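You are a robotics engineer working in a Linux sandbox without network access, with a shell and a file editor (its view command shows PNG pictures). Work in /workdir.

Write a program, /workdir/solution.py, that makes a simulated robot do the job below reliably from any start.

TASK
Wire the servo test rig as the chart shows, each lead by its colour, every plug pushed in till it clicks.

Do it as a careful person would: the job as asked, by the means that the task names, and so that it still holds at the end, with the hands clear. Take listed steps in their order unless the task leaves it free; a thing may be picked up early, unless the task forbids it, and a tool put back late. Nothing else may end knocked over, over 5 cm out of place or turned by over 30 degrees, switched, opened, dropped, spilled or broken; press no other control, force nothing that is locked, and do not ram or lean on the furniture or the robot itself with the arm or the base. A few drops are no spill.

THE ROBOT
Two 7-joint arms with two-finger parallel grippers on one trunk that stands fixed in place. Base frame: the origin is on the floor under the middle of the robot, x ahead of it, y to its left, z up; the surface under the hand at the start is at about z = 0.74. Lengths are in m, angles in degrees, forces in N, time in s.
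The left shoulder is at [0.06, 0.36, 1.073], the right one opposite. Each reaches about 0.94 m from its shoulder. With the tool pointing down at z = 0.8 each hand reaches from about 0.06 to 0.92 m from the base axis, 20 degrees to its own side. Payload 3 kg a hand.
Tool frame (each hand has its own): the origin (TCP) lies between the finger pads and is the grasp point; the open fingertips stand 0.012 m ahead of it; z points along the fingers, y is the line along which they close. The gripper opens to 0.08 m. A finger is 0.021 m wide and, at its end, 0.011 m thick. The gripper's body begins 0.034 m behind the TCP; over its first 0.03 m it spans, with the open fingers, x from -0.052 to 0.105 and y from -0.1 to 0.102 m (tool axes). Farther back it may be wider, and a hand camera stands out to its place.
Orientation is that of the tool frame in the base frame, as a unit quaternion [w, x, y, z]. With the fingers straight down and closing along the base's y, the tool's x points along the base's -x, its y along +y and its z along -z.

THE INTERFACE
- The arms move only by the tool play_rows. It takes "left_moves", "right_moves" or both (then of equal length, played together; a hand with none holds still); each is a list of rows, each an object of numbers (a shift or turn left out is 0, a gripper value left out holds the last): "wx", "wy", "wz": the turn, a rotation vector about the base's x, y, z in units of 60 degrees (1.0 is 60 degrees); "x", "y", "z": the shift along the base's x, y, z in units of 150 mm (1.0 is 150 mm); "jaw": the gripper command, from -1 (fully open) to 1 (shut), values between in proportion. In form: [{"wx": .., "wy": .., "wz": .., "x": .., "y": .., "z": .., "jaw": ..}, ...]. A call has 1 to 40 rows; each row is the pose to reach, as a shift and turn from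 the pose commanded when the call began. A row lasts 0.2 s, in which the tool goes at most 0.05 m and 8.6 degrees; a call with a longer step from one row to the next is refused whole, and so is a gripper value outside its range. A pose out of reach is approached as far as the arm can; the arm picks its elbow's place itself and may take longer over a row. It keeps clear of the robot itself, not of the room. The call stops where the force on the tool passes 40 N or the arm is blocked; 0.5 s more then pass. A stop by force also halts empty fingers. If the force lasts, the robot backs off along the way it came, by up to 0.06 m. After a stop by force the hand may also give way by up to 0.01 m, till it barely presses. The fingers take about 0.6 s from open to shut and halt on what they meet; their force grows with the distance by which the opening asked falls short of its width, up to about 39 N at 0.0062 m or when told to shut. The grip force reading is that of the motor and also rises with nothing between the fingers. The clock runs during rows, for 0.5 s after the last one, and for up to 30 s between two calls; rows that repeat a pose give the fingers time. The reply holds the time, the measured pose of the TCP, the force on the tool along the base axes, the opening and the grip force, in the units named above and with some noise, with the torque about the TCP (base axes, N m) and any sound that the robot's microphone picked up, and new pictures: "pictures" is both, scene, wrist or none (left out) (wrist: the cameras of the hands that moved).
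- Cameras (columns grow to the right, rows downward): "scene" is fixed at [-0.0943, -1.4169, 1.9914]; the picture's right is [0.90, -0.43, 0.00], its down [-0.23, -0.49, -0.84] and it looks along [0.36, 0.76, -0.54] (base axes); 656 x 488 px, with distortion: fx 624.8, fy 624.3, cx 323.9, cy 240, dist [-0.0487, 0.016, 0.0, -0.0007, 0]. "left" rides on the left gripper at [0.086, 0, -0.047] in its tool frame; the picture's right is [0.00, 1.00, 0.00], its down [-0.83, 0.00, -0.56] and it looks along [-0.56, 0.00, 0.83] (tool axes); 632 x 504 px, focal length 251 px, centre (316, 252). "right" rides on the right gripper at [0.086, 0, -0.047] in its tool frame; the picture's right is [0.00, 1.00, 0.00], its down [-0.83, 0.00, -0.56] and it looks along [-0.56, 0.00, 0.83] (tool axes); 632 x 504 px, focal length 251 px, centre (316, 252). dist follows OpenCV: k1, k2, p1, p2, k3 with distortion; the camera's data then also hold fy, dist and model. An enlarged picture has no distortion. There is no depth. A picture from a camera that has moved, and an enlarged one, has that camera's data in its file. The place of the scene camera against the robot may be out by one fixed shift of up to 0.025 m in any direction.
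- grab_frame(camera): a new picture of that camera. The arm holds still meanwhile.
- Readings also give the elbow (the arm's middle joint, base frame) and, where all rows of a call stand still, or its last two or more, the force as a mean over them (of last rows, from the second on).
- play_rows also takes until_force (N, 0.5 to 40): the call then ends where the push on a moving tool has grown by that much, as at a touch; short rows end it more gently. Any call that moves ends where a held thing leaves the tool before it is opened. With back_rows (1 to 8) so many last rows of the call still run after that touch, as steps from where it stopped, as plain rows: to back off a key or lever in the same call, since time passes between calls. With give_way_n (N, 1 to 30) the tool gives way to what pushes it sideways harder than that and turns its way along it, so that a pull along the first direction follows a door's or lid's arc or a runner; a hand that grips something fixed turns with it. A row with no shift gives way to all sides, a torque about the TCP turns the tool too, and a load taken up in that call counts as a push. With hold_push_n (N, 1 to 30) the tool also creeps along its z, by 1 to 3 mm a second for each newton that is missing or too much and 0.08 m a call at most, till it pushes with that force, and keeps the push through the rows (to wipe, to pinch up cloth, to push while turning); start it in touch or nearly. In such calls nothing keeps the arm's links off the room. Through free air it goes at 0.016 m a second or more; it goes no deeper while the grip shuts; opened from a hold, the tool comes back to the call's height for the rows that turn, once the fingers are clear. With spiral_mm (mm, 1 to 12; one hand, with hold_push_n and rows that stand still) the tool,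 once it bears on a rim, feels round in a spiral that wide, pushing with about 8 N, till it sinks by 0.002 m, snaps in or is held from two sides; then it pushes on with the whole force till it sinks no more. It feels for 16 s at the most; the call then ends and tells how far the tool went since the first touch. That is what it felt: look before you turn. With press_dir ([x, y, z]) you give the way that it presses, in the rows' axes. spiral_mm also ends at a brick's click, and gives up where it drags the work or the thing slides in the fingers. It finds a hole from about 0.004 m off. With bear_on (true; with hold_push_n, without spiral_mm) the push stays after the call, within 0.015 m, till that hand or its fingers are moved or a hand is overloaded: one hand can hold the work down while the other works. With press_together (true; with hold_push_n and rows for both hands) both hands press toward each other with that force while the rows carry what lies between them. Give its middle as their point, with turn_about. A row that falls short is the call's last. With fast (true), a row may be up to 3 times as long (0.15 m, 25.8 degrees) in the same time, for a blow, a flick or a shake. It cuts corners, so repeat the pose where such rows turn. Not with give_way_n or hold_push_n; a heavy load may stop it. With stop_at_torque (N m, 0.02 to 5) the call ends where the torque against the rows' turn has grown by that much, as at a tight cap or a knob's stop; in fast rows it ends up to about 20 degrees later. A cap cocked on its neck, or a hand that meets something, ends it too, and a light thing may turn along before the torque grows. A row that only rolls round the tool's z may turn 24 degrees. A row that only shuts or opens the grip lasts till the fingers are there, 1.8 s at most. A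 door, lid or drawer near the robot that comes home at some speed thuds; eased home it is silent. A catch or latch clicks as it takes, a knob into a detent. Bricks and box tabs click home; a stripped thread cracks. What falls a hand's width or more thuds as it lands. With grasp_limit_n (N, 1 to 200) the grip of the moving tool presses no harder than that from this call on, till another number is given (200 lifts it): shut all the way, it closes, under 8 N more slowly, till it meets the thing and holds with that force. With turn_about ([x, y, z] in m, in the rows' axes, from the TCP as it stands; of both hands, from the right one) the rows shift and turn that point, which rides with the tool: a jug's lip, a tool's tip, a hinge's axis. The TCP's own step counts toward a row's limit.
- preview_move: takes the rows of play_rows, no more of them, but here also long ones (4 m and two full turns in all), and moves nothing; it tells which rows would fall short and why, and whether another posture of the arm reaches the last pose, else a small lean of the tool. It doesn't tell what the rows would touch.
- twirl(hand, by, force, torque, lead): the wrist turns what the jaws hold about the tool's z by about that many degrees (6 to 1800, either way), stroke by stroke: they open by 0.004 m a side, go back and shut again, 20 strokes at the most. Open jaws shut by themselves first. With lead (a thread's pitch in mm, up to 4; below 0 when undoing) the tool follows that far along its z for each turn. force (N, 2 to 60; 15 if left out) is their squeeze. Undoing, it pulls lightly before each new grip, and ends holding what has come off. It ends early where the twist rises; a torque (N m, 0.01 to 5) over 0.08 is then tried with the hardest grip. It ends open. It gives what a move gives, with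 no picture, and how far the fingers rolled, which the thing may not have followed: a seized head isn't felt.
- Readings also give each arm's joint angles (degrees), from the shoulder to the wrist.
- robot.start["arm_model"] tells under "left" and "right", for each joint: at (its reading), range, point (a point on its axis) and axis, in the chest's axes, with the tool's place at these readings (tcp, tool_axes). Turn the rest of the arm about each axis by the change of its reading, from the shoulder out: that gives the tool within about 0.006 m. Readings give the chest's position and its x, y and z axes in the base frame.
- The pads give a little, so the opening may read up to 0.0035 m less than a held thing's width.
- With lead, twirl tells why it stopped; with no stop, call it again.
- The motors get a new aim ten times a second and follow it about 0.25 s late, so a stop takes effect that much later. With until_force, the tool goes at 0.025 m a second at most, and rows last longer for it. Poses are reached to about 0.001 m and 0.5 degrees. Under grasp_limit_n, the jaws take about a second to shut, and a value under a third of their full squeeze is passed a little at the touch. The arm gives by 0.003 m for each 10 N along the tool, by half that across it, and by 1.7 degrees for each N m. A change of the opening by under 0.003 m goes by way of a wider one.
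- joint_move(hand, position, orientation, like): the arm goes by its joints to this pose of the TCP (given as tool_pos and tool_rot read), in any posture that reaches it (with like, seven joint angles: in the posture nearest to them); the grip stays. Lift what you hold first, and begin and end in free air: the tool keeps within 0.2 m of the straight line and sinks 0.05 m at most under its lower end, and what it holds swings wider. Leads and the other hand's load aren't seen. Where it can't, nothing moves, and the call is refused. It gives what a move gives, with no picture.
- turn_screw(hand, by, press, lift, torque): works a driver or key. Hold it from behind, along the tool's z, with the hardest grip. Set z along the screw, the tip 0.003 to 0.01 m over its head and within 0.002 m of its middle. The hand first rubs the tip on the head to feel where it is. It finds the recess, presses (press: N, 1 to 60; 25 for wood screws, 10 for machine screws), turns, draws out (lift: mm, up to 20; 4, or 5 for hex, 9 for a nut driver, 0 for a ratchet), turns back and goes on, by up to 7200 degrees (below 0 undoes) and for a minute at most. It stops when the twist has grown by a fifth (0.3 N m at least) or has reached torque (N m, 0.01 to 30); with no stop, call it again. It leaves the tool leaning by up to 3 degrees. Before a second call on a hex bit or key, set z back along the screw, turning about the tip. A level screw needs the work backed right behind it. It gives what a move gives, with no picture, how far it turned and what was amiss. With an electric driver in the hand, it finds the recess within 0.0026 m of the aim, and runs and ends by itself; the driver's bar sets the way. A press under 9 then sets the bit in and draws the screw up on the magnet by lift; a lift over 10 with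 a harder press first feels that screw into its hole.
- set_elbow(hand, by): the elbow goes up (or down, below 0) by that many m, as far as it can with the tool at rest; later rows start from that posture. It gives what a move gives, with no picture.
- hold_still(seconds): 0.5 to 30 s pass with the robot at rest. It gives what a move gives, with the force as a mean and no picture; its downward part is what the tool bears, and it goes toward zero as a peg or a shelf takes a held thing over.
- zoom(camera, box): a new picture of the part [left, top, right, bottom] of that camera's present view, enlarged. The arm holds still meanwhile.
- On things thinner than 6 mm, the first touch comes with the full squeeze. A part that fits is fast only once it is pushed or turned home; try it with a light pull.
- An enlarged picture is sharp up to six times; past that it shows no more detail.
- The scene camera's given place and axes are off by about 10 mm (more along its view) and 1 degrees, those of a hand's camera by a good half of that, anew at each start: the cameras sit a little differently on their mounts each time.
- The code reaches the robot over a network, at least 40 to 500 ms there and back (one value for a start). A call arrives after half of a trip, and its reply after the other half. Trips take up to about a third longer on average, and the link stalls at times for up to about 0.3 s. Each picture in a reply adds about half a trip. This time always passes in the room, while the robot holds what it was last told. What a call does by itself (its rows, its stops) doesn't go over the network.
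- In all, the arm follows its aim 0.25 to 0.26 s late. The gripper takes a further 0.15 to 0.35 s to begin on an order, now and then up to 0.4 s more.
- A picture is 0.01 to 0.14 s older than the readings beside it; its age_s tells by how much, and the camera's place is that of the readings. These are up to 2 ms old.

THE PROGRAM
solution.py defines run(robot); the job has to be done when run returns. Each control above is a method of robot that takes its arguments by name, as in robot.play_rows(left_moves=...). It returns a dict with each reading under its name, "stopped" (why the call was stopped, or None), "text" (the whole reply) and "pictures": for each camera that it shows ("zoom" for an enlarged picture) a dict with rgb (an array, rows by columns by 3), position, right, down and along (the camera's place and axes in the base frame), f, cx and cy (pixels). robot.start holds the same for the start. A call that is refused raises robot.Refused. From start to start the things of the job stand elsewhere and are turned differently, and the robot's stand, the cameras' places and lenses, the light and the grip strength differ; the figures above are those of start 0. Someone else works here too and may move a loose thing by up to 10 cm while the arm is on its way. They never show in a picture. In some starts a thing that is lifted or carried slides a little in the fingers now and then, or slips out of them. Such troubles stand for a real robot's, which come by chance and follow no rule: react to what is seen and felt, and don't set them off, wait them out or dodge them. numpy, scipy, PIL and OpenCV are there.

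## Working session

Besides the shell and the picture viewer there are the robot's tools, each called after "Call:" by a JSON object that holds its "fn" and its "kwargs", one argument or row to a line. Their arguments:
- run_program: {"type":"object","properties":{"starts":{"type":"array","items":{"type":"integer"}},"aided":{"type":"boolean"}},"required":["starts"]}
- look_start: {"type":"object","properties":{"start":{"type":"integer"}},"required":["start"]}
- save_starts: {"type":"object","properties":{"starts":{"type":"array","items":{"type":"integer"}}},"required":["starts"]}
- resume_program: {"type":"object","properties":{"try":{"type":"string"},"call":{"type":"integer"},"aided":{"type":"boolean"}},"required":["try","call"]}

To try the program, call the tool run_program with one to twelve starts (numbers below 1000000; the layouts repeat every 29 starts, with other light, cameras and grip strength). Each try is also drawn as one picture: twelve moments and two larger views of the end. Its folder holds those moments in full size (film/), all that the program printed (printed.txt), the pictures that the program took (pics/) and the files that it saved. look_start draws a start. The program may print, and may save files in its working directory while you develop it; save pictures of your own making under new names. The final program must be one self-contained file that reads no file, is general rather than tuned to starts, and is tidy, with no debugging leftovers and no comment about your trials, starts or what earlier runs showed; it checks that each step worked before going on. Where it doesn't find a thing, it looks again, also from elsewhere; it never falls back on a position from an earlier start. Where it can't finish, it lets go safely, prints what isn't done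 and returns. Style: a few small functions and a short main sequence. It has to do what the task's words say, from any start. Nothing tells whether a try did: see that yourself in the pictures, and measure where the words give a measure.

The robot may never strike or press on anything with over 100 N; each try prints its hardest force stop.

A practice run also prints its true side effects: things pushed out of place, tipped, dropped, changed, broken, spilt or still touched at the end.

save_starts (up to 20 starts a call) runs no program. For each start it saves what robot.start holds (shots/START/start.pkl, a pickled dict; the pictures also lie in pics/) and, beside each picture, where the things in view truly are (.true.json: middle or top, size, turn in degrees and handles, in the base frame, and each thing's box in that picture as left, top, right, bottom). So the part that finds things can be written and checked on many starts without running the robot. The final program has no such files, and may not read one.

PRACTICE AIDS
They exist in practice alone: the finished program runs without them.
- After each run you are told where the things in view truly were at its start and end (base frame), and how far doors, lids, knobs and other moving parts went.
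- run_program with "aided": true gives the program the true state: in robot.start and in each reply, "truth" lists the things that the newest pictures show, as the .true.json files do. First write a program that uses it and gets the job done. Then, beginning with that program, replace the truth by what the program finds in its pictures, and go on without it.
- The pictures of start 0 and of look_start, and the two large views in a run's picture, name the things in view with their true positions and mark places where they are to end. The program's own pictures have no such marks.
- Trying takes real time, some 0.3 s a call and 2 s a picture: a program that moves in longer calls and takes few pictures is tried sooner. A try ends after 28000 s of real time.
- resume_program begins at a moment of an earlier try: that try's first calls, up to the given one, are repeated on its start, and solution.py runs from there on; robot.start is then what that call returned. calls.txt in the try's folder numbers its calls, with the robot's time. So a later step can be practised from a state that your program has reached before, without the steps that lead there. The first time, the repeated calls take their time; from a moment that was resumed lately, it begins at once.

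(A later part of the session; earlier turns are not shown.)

View /workdir/pics/c.png

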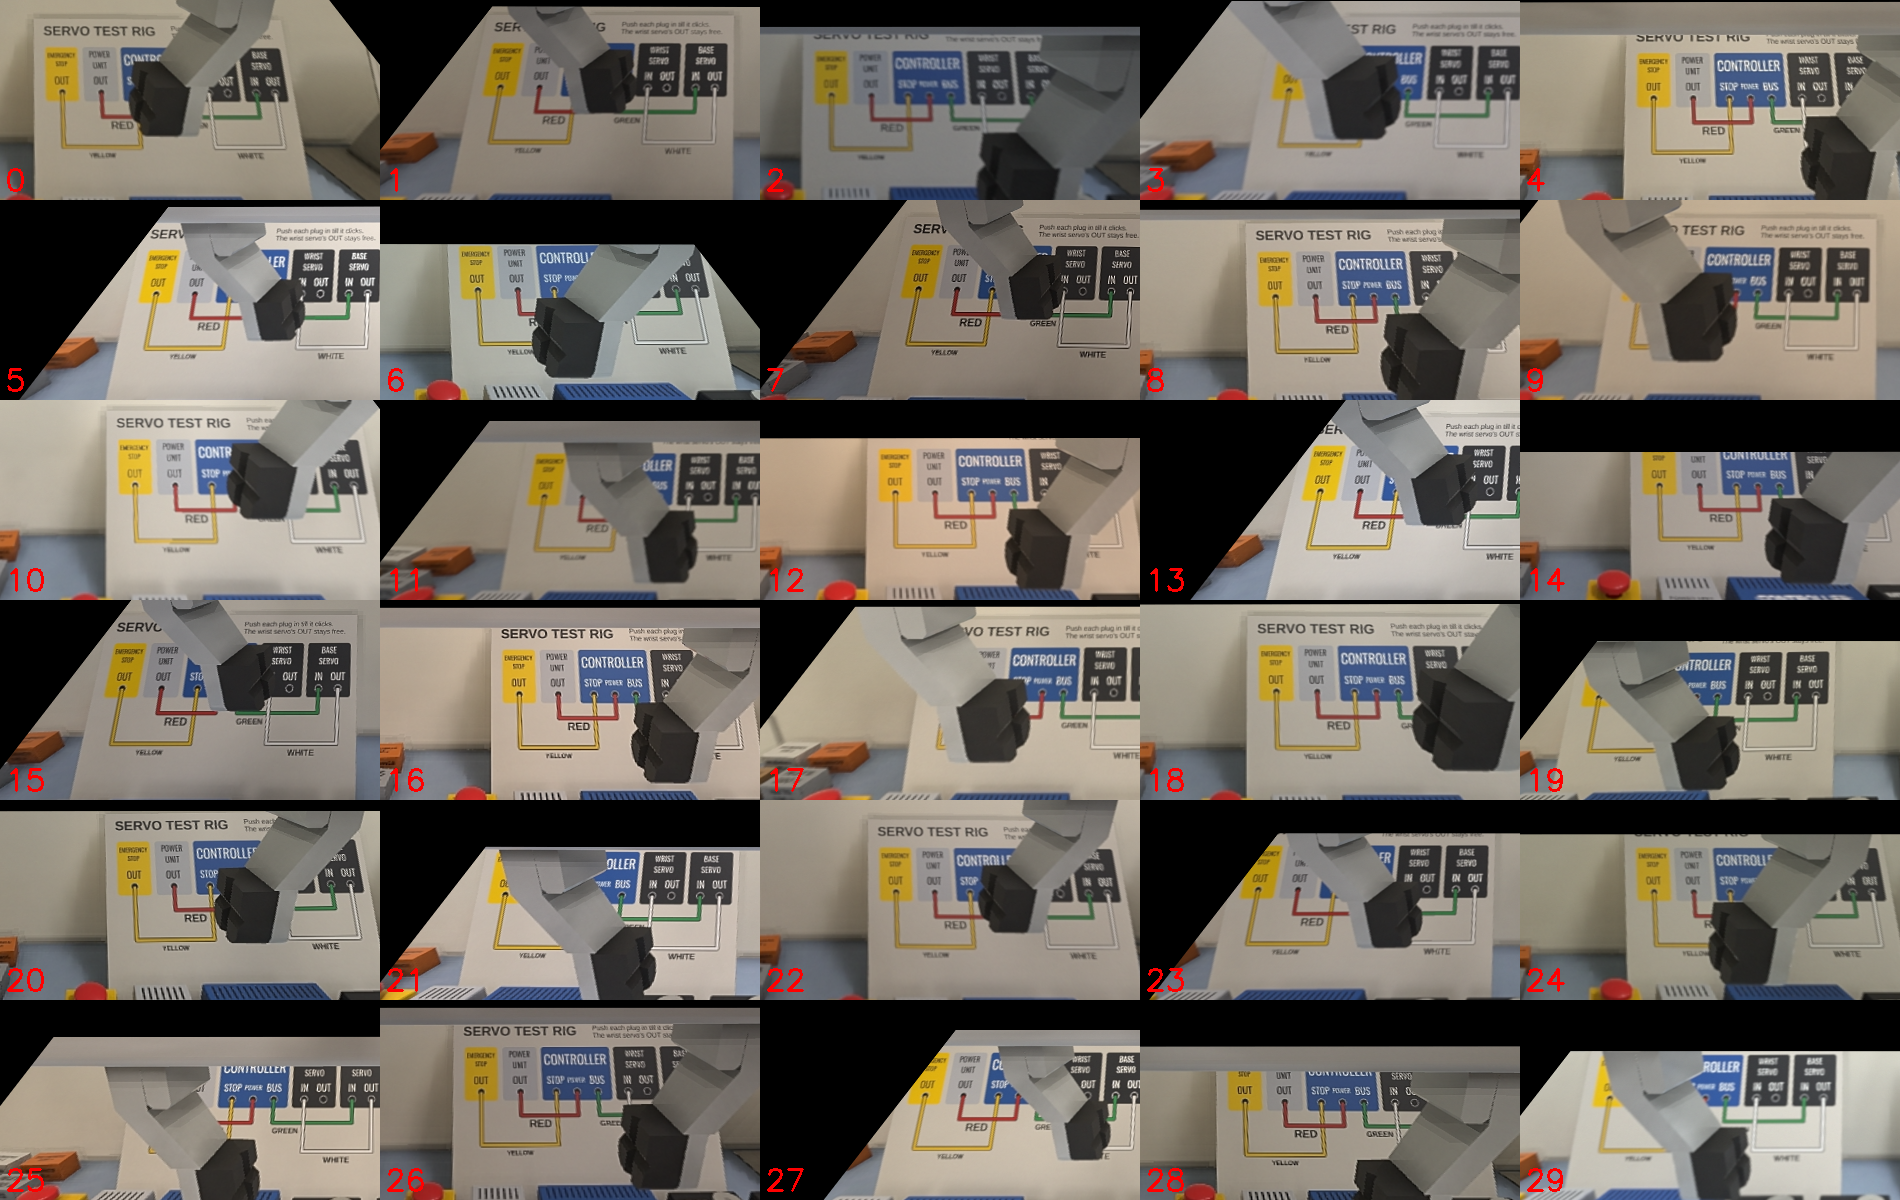

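```bash
mkdir -p /workdir/dev; cd /workdir; cat > dev/lib0.py <<'EOF'
import numpy as np, cv2, pickle
from scipy.spatial.transform import Rotation as Rot

DOWN = Rot.from_quat([0, 1, 0, 0])
def rot_of(q): return Rot.from_quat([q[1], q[2], q[3], q[0]])
def grip_rot(yaw=0., tilt=0., roll=0.):
    # tilt>0: fingers lean forward
    return Rot.from_euler('z', yaw, degrees=True) * Rot.from_euler('x', roll, degrees=True) * Rot.from_euler('y', -tilt, degrees=True) * DOWN

class Arm:
    def __init__(s, robot, side):
        s.robot, s.side = robot, side
        s.last = robot.start
        s.p = np.array(robot.start[side + '_tool_pos']); s.R = rot_of(robot.start[side + '_tool_rot'])
    def rows(s, p, R, step, jaw=None):
        d = np.asarray(p) - s.p; w = (R * s.R.inv()).as_rotvec(degrees=True)
        n = int(max(1, np.ceil(np.linalg.norm(d) / step), np.ceil(np.linalg.norm(w) / 7)))
        out = []
        for k in range(1, n + 1):
            r = dict(zip(('x', 'y', 'z', 'wx', 'wy', 'wz'), map(float, np.r_[d / .15, w / 60] * k / n)))
            if jaw is not None: r['jaw'] = jaw
            out.append(r)
        return out
    def go(s, p, R=None, step=.04, jaw=None, hold=0, **kw):
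        R = s.R if R is None else R
        rows = s.rows(p, R, step, jaw)
        rows += rows[-1:] * hold
        r = s.robot.play_rows(**{s.side + '_moves': rows}, **kw)
        s.last = r
        if r['stopped']:
            print('STOP', r['stopped'])
            s.p = np.array(r[s.side + '_tool_pos']); s.R = rot_of(r[s.side + '_tool_rot'])
        else:
            s.p, s.R = np.array(p, float), R
        return r
LOG = []
def keep(name, pic, **kw):
    cv2.imwrite(name + '.png', pic['rgb'][..., ::-1])
    pickle.dump(dict(pic, **kw), open(name + '.pkl', 'wb'))
EOF
cat > dev/e1.py <<'EOF'
def run(robot):
    print(robot.start.get('truth'))
    L, R = Arm(robot, 'left'), Arm(robot, 'right')
    r = R.go([.5,-.3,1.05])
    r = L.go([.70, .15, .88], grip_rot(0, 15), pictures='both')
    print(r['text']); print(r.keys())
    keep('a', r['pictures']['left'])
    r = robot.zoom(camera='scene', box=[270,150,410,300]); keep('sz', r['pictures']['zoom'])
    print(r['text'], {k:(v if k!='rgb' else v.shape) for k,v in r['pictures']['zoom'].items()})
    for i,y in enumerate((.27,.15,.02)):
        r = L.go([.71, y, .82], grip_rot(0, 15), pictures='wrist')
        keep('b%d'%i, r['pictures']['left'])
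        r = robot.zoom(camera='left', box=[216,200,416,360]); keep('bz%d'%i, r['pictures']['zoom'])
        print({k:(v if k!='rgb' else v.shape) for k,v in r['pictures']['zoom'].items()})
    r = L.go([.70, .10, .80], grip_rot(0, 0), pictures='wrist')
    keep('c', r['pictures']['left'])
    r = robot.zoom(camera='left', box=[216,140,416,300]); keep('cz', r['pictures']['zoom'])
    r = L.go([.65, .18, .80], grip_rot(0, 0), pictures='wrist')
    keep('d', r['pictures']['left'])
    r = robot.zoom(camera='left', box=[216,140,416,300]); keep('dz', r['pictures']['zoom'])
    r = L.go([.63, .35, .80], grip_rot(0, 0), pictures='wrist')
    keep('e', r['pictures']['left'])
    r = robot.zoom(camera='left', box=[216,140,416,300]); keep('ez', r['pictures']['zoom'])
    r = L.go([.63, .35, 1.0], grip_rot(0, 0))
    r = R.go([.5,-.25,.85], pictures='scene')
    r = robot.zoom(camera='scene', box=[240,250,400,400]); keep('gz', r['pictures']['zoom'])
    print(r.get('truth'))
EOF
cat dev/lib0.py dev/e1.py > solution.py
```

```text
(no output)
```

Call:
{"fn": "run_program", "kwargs": {
  "starts": [0],
  "aided": true
}}

```text
start 0: the program ran to its end; ended at 24 s after 18 calls; force stops 0; side effects: none; picture: runs/003_start0/film.png
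truly, at the start (base frame, m): yellow stop lead middle [0.569, 0.209, 0.743]; yellow stop plug middle [0.674, 0.199, 0.747], turned -110.0 degrees; yellow stop plug middle [0.656, 0.15, 0.747], turned -110.0 degrees; red power lead middle [0.54, 0.337, 0.743]; red power plug middle [0.636, 0.375, 0.747], turned -83.0 degrees; red power plug middle [0.642, 0.323, 0.747], turned -83.0 degrees; green bus lead middle [0.587, -0.111, 0.743]; green bus plug middle [0.669, -0.046, 0.747], turned -66.0 degrees; green bus plug middle [0.69, -0.094, 0.747], turned -66.0 degrees; white bus lead middle [0.605, 0.056, 0.743]; white bus plug middle [0.698, 0.104, 0.747], turned -77.0 degrees; white bus plug middle [0.71, 0.054, 0.747], turned -77.0 degrees; green trial ball middle [0.715, -0.295, 0.758], turned 90.0 degrees; red trial ball middle [0.715, -0.345, 0.758], turned 90.0 degrees; orange jaw middle [0.566, -0.386, 0.748], turned 120.0 degrees; white jaw middle [0.628, -0.387, 0.748], turned 120.0 degrees
truly, at the end (base frame, m): yellow stop lead middle [0.569, 0.209, 0.743]; yellow stop plug middle [0.674, 0.199, 0.747], turned -110.0 degrees; yellow stop plug middle [0.656, 0.15, 0.747], turned -110.0 degrees; red power lead middle [0.54, 0.337, 0.743]; red power plug middle [0.636, 0.375, 0.747], turned -83.0 degrees; red power plug middle [0.642, 0.323, 0.747], turned -83.0 degrees; green bus lead middle [0.587, -0.111, 0.743]; green bus plug middle [0.669, -0.046, 0.747], turned -66.0 degrees; green bus plug middle [0.69, -0.094, 0.747], turned -66.0 degrees; white bus lead middle [0.605, 0.056, 0.743]; white bus plug middle [0.698, 0.104, 0.747], turned -77.0 degrees; white bus plug middle [0.71, 0.054, 0.747], turned -77.0 degrees; orange jaw middle [0.566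, -0.386, 0.748], turned 120.0 degrees; white jaw middle [0.628, -0.387, 0.748], turned 120.0 degrees; green trial ball middle [0.715, -0.295, 0.758], turned 90.0 degrees; red trial ball middle [0.715, -0.345, 0.758], turned 90.0 degrees
, 3)}
[{'name': 'yellow stop lead', 'centre': [0.569, 0.209, 0.743], 'corners': [[0.511, 0.207, 0.742], [0.633, 0.158, 0.747], [0.651, 0.207, 0.747], [0.525, 0.248, 0.742]], 'top_z': 0.748}, {'name': 'yellow stop plug', 'centre': [0.674, 0.199, 0.747], 'size': [0.016, 0.015, 0.052], 'yaw': -110.0, 'tilt': 90, 'foot_top_z': [0.74, 0.755]}, {'name': 'yellow stop plug', 'centre': [0.656, 0.15, 0.747], 'size': [0.016, 0.015, 0.052], 'yaw': -110.0, 'tilt': 90, 'foot_top_z': [0.74, 0.755]}, {'name': 'red power lead', 'centre': [0.54, 0.337, 0.743], 'corners': [[0.476, 0.346, 0.742], [0.479, 0.313, 0.742], [0.62, 0.321, 0.747], [0.614, 0.373, 0.747]], 'top_z': 0.748}, {'name': 'red power plug', 'centre': [0.636, 0.375, 0.747], 'size': [0.016, 0.015, 0.048], 'yaw': -83.0, 'tilt': 90, 'foot_top_z': [0.74, 0.755]}, {'name': 'red power plug', 'centre': [0.642, 0.323, 0.747], 'size': [0.016, 0.015, 0.048], 'yaw': -83.0, 'tilt': 90, 'foot_top_z': [0.74, 0.755]}, {'name': 'green bus lead', 'centre': [0.587, -0.111, 0.743], 'corners': [[0.522, -0.116, 0.742], [0.537, -0.15, 0.742], [0.668, -0.103, 0.747], [0.647, -0.056, 0.747]], 'top_z': 0.748}, {'name': 'green bus plug', 'centre': [0.669, -0.046, 0.747], 'size': [0.016, 0.015, 0.051], 'yaw': -66.0, 'tilt': 90, 'foot_top_z': [0.74, 0.755]}, {'name': 'green bus plug', 'centre': [0.69, -0.094, 0.747], 'size': [0.016, 0.015, 0.051], 'yaw': -66.0, 'tilt': 90, 'foot_top_z': [0.74, 0.755]}, {'name': 'white bus lead', 'centre': [0.605, 0.056, 0.743], 'corners': [[0.541, 0.062, 0.742], [0.545, 0.029, 0.742],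 [0.687, 0.048, 0.747], [0.675, 0.099, 0.747]], 'top_z': 0.748}, {'name': 'white bus plug', 'centre': [0.698, 0.104, 0.747], 'size': [0.016, 0.015, 0.051], 'yaw': -77.0, 'tilt': 90, 'foot_top_z': [0.74, 0.755]}, {'name': 'white bus plug', 'centre': [0.71, 0.054, 0.747], 'size': [0.016, 0.015, 0.051], 'yaw': -77.0, 'tilt': 90, 'foot_top_z': [0.74, 0.755]}, {'name': 'orange jaw', 'centre': [0.566, -0.386, 0.748], 'size': [0.064, 0.05, 0.016], 'yaw': 120.0, 'tilt': 0, 'foot_top_z': [0.74, 0.756]}, {'name': 'white jaw', 'centre': [0.628, -0.387, 0.748], 'size': [0.066, 0.044, 0.016], 'yaw': 120.0, 'tilt': 0, 'foot_top_z': [0.74, 0.756]}, {'name': 'green trial ball', 'centre': [0.715, -0.295, 0.758], 'size': [0.026, 0.026, 0.026], 'yaw': 90.0, 'tilt': 0, 'foot_top_z': [0.744, 0.771]}, {'name': 'red trial ball', 'centre': [0.715, -0.345, 0.758], 'size': [0.026, 0.026, 0.026], 'yaw': 90.0, 'tilt': 0, 'foot_top_z': [0.744, 0.771]}]
```

```bash
cd /workdir; ls -R runs/003_start0 | head -80; cut -c1-600 runs/003_start0/printed.txt; cat runs/003_start0/calls.txt | cut -c1-200
```

```text
runs/003_start0:
a.pkl
a.png
b0.pkl
b0.png
b1.pkl
b1.png
b2.pkl
b2.png
bz0.pkl
bz0.png
bz1.pkl
bz1.png
bz2.pkl
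bz2.png
c.pkl
c.png
calls.txt
cz.pkl
cz.png
d.pkl
d.png
dz.pkl
dz.png
e.pkl
e.png
ez.pkl
ez.png
film
film.png
gz.pkl
gz.png
pics
printed.txt
solution.py
sz.pkl
sz.png

runs/003_start0/film:
00_0s.png
01_0s.png
02_5s.png
03_5s.png
04_10s.png
05_10s.png
06_16s.png
07_16s.png
08_23s.png
09_23s.png
10_24s.png
11_24s.png

runs/003_start0/pics:
000_left.json
000_left.png
000_right.json
000_right.png
000_scene.json
000_scene.png
002_left.json
002_left.png
002_scene.json
002_scene.png
003_zoom.json
003_zoom.png
004_left.json
004_left.png
005_zoom.json
005_zoom.png
006_left.json
006_left.png
007_zoom.json
007_zoom.png
009_left.json
009_left.png
010_zoom.json
010_zoom.png
011_left.json
011_left.png
012_zoom.json
[{'name': 'yellow stop lead', 'centre': [0.569, 0.209, 0.743], 'corners': [[0.511, 0.207, 0.742], [0.633, 0.158, 0.747], [0.651, 0.207, 0.747], [0.525, 0.248, 0.742]], 'top_z': 0.748}, {'name': 'yellow stop plug', 'centre': [0.674, 0.199, 0.747], 'size': [0.016, 0.015, 0.052], 'yaw': -110.0, 'tilt': 90, 'foot_top_z': [0.74, 0.755]}, {'name': 'yellow stop plug', 'centre': [0.656, 0.15, 0.747], 'size': [0.016, 0.015, 0.052], 'yaw': -110.0, 'tilt': 90, 'foot_top_z': [0.74, 0.755]}, {'name': 'red power lead', 'centre': [0.54, 0.337, 0.743], 'corners': [[0.476, 0.346, 0.742], [0.479, 0.313, 0.742],
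clock: 4.7
left_tool_pos: [0.7001, 0.1499, 0.8799]
left_tool_rot: [0.13, 0.001, 0.992, 0.001]
left_force: [0.0, 0.2, 0.8]
left_torque: [-0.02, -0.02, 0.0]
left_grip_width: 0.08
left_finger_force: 0.1
left_joint angles: [12.7, 30.5, 5.8, 109.9, -16.9, 26.4, 31.5]
left_elbow: [0.2842, 0.3022, 1.2992]
right_tool_pos: [0.5004, -0.3002, 1.0508]
right_tool_rot: [0.0, 0.0, 1.0, 0.0]
right_force: [0.3, 0.1, 1.2]
right_torque: [0.03, 0.03, 0.0]
right_grip_width: 0.0801
right_finger_force: 0.0
right_joint angles: [10.8, -16.4, -2.9, 139.7, -1.0, 56.7, 8.6]
right_elbow: [0.0529, -0.3675, 1.3999]
left joints allow a turn about the tool's z of: [270.0, -130.0]
chest position: [0.0002, -0.0003, 1.0732]
chest axes: [[1.0, -0.0002, -0.0001], [0.0002, 1.0, 0.0], [0.0001, 0.0, 1.0]]
dict_keys(['stopped', 'text', 'clock', 'left_tool_pos', 'left_tool_rot', 'left_force', 'left_torque', 'left_grip_width', 'left_finger_force', 'left_joint angles', 'left_elbow', 'right_tool_pos', 'right_tool_rot', 'right_force', 'right_torque', 'right_grip_width', 'right_finger_force', 'right_joint angles', 'right_elbow', "left joints allow a turn about the tool's z of", 'chest position', 'chest axes', 'truth', 'pictures'])
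3.25 times; it has an f, cx and cy of its own {'position': array([-0.0943, -1.4169,  1.9914]), 'right': array([ 0.9046, -0.4263,  0.    ]), 'down': array([-0.2314, -0.4911, -0.8398]), 'along': array([ 0.358 ,  0.7597, -0.5429]), 'f': 2030.7, 'cx': 275.3, 'cy': 293.2, 'age_s': 0.038, 'rgb': (489, 656, 3)}
{'position': array([0.6136, 0.2723, 0.8438]), 'right': array([1.3e-03, 1.0e+00, 5.0e-04]), 'down': array([ 0.6536, -0.0013,  0.7568]), 'along': array([ 7.568e-01, -7.000e-04, -6.536e-01]), 'f': 791.8, 'cx': 316.0, 'cy': 163.8, 'age_s': 0.039, 'rgb': (504, 632, 3)}
{'position': array([0.6157, 0.1512, 0.8442]), 'right': array([1.7e-03, 1.0e+00, 4.0e-04]), 'down': array([ 0.6534, -0.0015,  0.757 ]), 'along': array([ 0.757 , -0.0009, -0.6534]), 'f': 791.8, 'cx': 316.0, 'cy': 163.8, 'age_s': 0.035, 'rgb': (504, 632, 3)}
{'position': array([0.6147, 0.0207, 0.8435]), 'right': array([1.6e-03, 1.0e+00, 6.0e-04]), 'down': array([ 0.6534, -0.0015,  0.757 ]), 'along': array([ 0.757 , -0.0008, -0.6534]), 'f': 791.8, 'cx': 316.0, 'cy': 163.8, 'age_s': 0.043, 'rgb': (504, 632, 3)}
[{'name': 'yellow stop lead', 'centre': [0.569, 0.209, 0.743], 'corners': [[0.511, 0.207, 0.742], [0.633, 0.158, 0.747], [0.651, 0.207, 0.747], [0.525, 0.248, 0.742]], 'top_z': 0.748}, {'name': 'yellow stop plug', 'centre': [0.674, 0.199, 0.747], 'size': [0.016, 0.015, 0.052], 'yaw': -110.0, 'tilt': 90, 'foot_top_z': [0.74, 0.755]}, {'name': 'yellow stop plug', 'centre': [0.656, 0.15, 0.747], 'size': [0.016, 0.015, 0.052], 'yaw': -110.0, 'tilt': 90, 'foot_top_z': [0.74, 0.755]}, {'name': 'red power lead', 'centre': [0.54, 0.337, 0.743], 'corners': [[0.476, 0.346, 0.742], [0.479, 0.313, 0.742],
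1 1.7 s play_rows
2 4.7 s play_rows
3 5.4 s zoom
4 7.2 s play_rows
5 7.7 s zoom
6 9.5 s play_rows
7 10.0 s zoom
8 11.8 s play_rows
9 12.2 s zoom
10 13.9 s play_rows
11 14.3 s zoom
12 16.0 s play_rows
13 16.5 s zoom
14 18.5 s play_rows
15 19.1 s zoom
16 21.2 s play_rows
17 23.3 s play_rows
18 23.7 s zoom
```

```bash
cd /workdir; cat > dev/mont.py <<'EOF'
import sys, cv2, numpy as np
def mont(files, out, cols=3, rot=True, scale=1.0):
    ims=[]
    for f in files:
        im=cv2.imread(f) if isinstance(f,str) else f
        if rot and im.shape[1]==632: im=cv2.rotate(im,cv2.ROTATE_180)
        c=np.zeros((504,656,3),np.uint8); h,w=im.shape[:2]
        if h>504 or w>656:
            k=min(504/h,656/w); im=cv2.resize(im,None,fx=k,fy=k,interpolation=cv2.INTER_AREA); h,w=im.shape[:2]
        c[:h,:w]=im[:504,:656]
        if isinstance(f,str): cv2.putText(c,f.split('/')[-1],(5,20),0,.6,(0,255,255),2)
        ims.append(c)
    while len(ims)%cols: ims.append(np.zeros_like(ims[0]))
    o=np.vstack([np.hstack(ims[i:i+cols]) for i in range(0,len(ims),cols)])
    if scale!=1: o=cv2.resize(o,None,fx=scale,fy=scale,interpolation=cv2.INTER_AREA)
    cv2.imwrite(out,o)
if __name__=='__main__':
    mont(sys.argv[3:], '/workdir/pics/m.png', int(sys.argv[1]), True, float(sys.argv[2]))
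EOF
cd runs/003_start0; python3 ../../dev/mont.py 3 1 b0.png b1.png b2.png bz0.png bz1.png bz2.png cz.png dz.png ez.png; cp ../../pics/m.png ../../pics/m1.png;  python3 ../../dev/mont.py 3 1 sz.png gz.png film/04_10s.png
```

```text
(no output)
```

View /workdir/pics/m1.png

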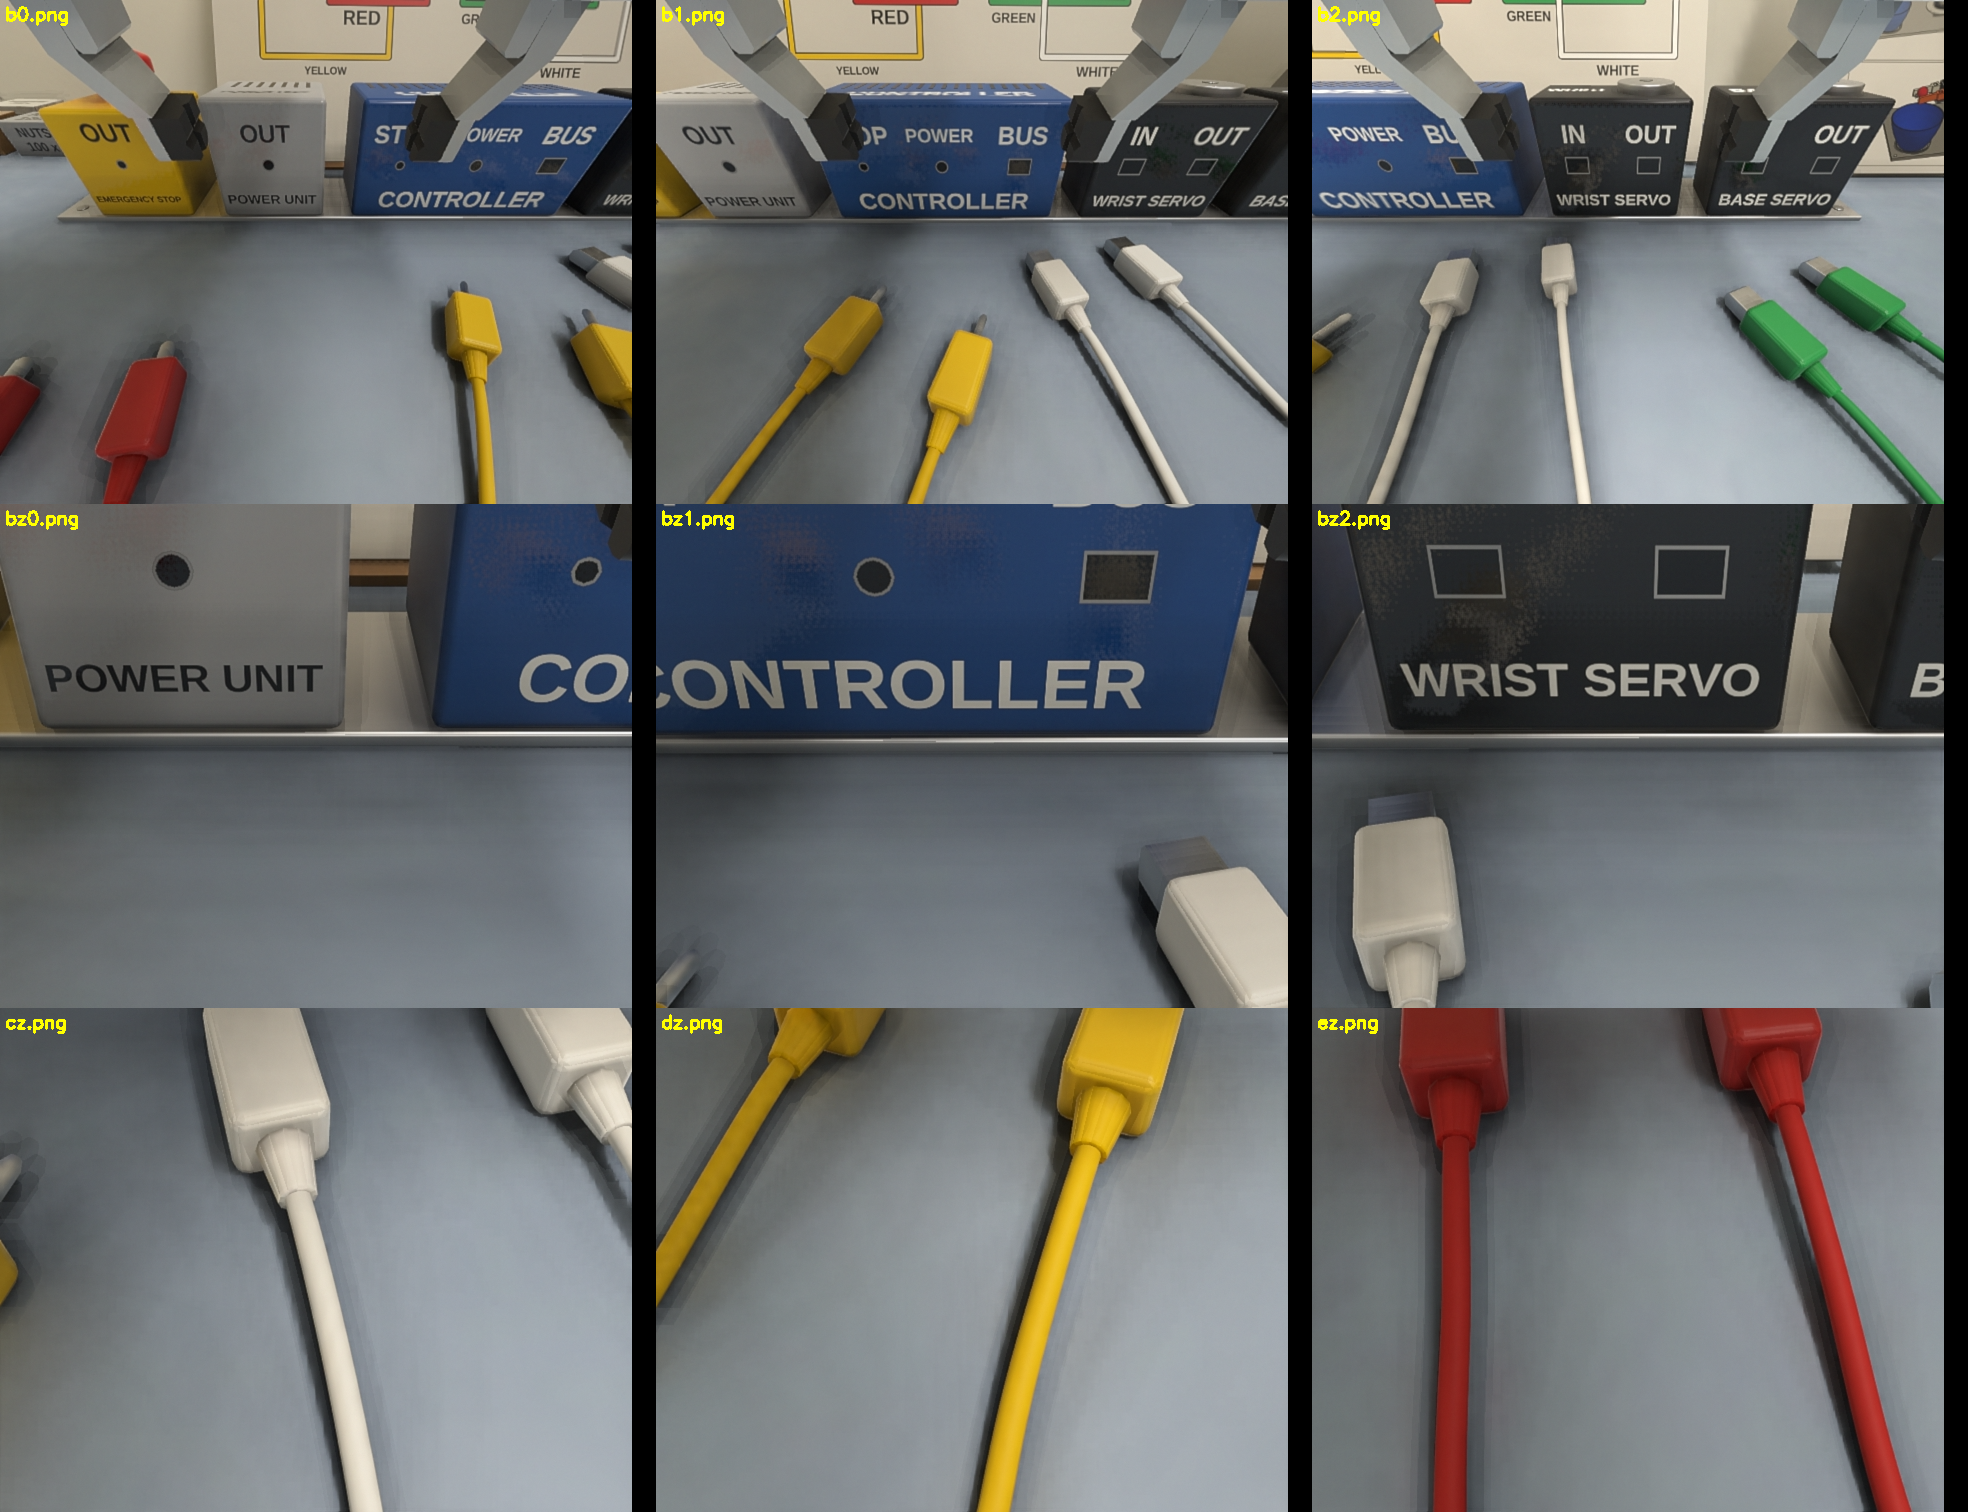

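View /workdir/pics/m.png

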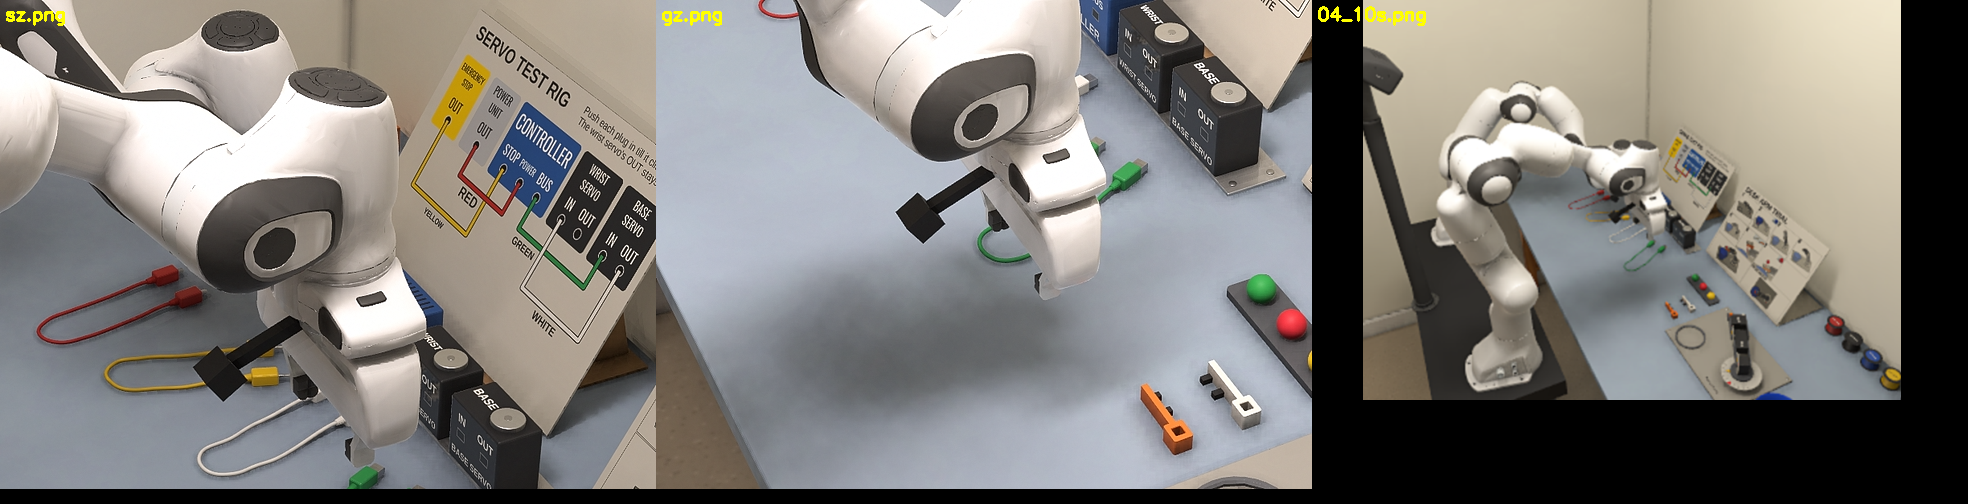

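```bash
cd /workdir; cat > dev/e2.py <<'EOF'
def run(robot):
    L, R = Arm(robot, 'left'), Arm(robot, 'right')
    R.go([.45,-.35,1.05])
    n = 0
    for A, y0, park in ((L, .2, [.45,.45,1.05]), (R, -.05, [.45,-.35,1.05])):
        for dx, dy, z, yaw, tilt, roll in [(0,0,.95,0,0,0),(0,0,.88,0,25,0),(0.03,.06,.86,-25,20,0),(0.03,-.06,.86,25,20,0),(0.0,0,.88,0,20,20),(0.0,0,.88,0,20,-20),(.04,0,.92,0,0,0),(.04,.08,.83,0,15,0),(.04,-.05,.83,0,15,0),(-.02,0,.88,0,40,0)]:
            r = A.go([.64+dx, y0+dy, z], grip_rot(yaw, tilt, roll), pictures='wrist', hold=2)
            keep('v%02d' % n, r['pictures'][A.side], side=A.side, pos=r[A.side+'_tool_pos'], rot=r[A.side+'_tool_rot'], cmd=A.p)
            print(n, np.round(np.array(r[A.side+'_tool_pos'])-A.p,4), np.round((rot_of(r[A.side+'_tool_rot'])*A.R.inv()).as_rotvec(degrees=True),2), r[A.side+'_joint angles'])
            n += 1
        for p in ([.75,0,.785],[.75,-.05 if A is L else .05,.785],[.75,-.1 if A is L else .1,.785],[.7,-.15 if A is L else .15,.755]):
            d=(np.array(p)-A.p)/.15; w=(grip_rot(0,15)*A.R.inv()).as_rotvec(degrees=True)/60
            print(p, robot.preview_move(**{A.side+'_moves':[dict(zip(('x','y','z','wx','wy','wz'),map(float,np.r_[d,w])))]})['text'])
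        A.go(park, grip_rot())
EOF
cat dev/lib0.py dev/e2.py > solution.py
```

```text
(no output)
```

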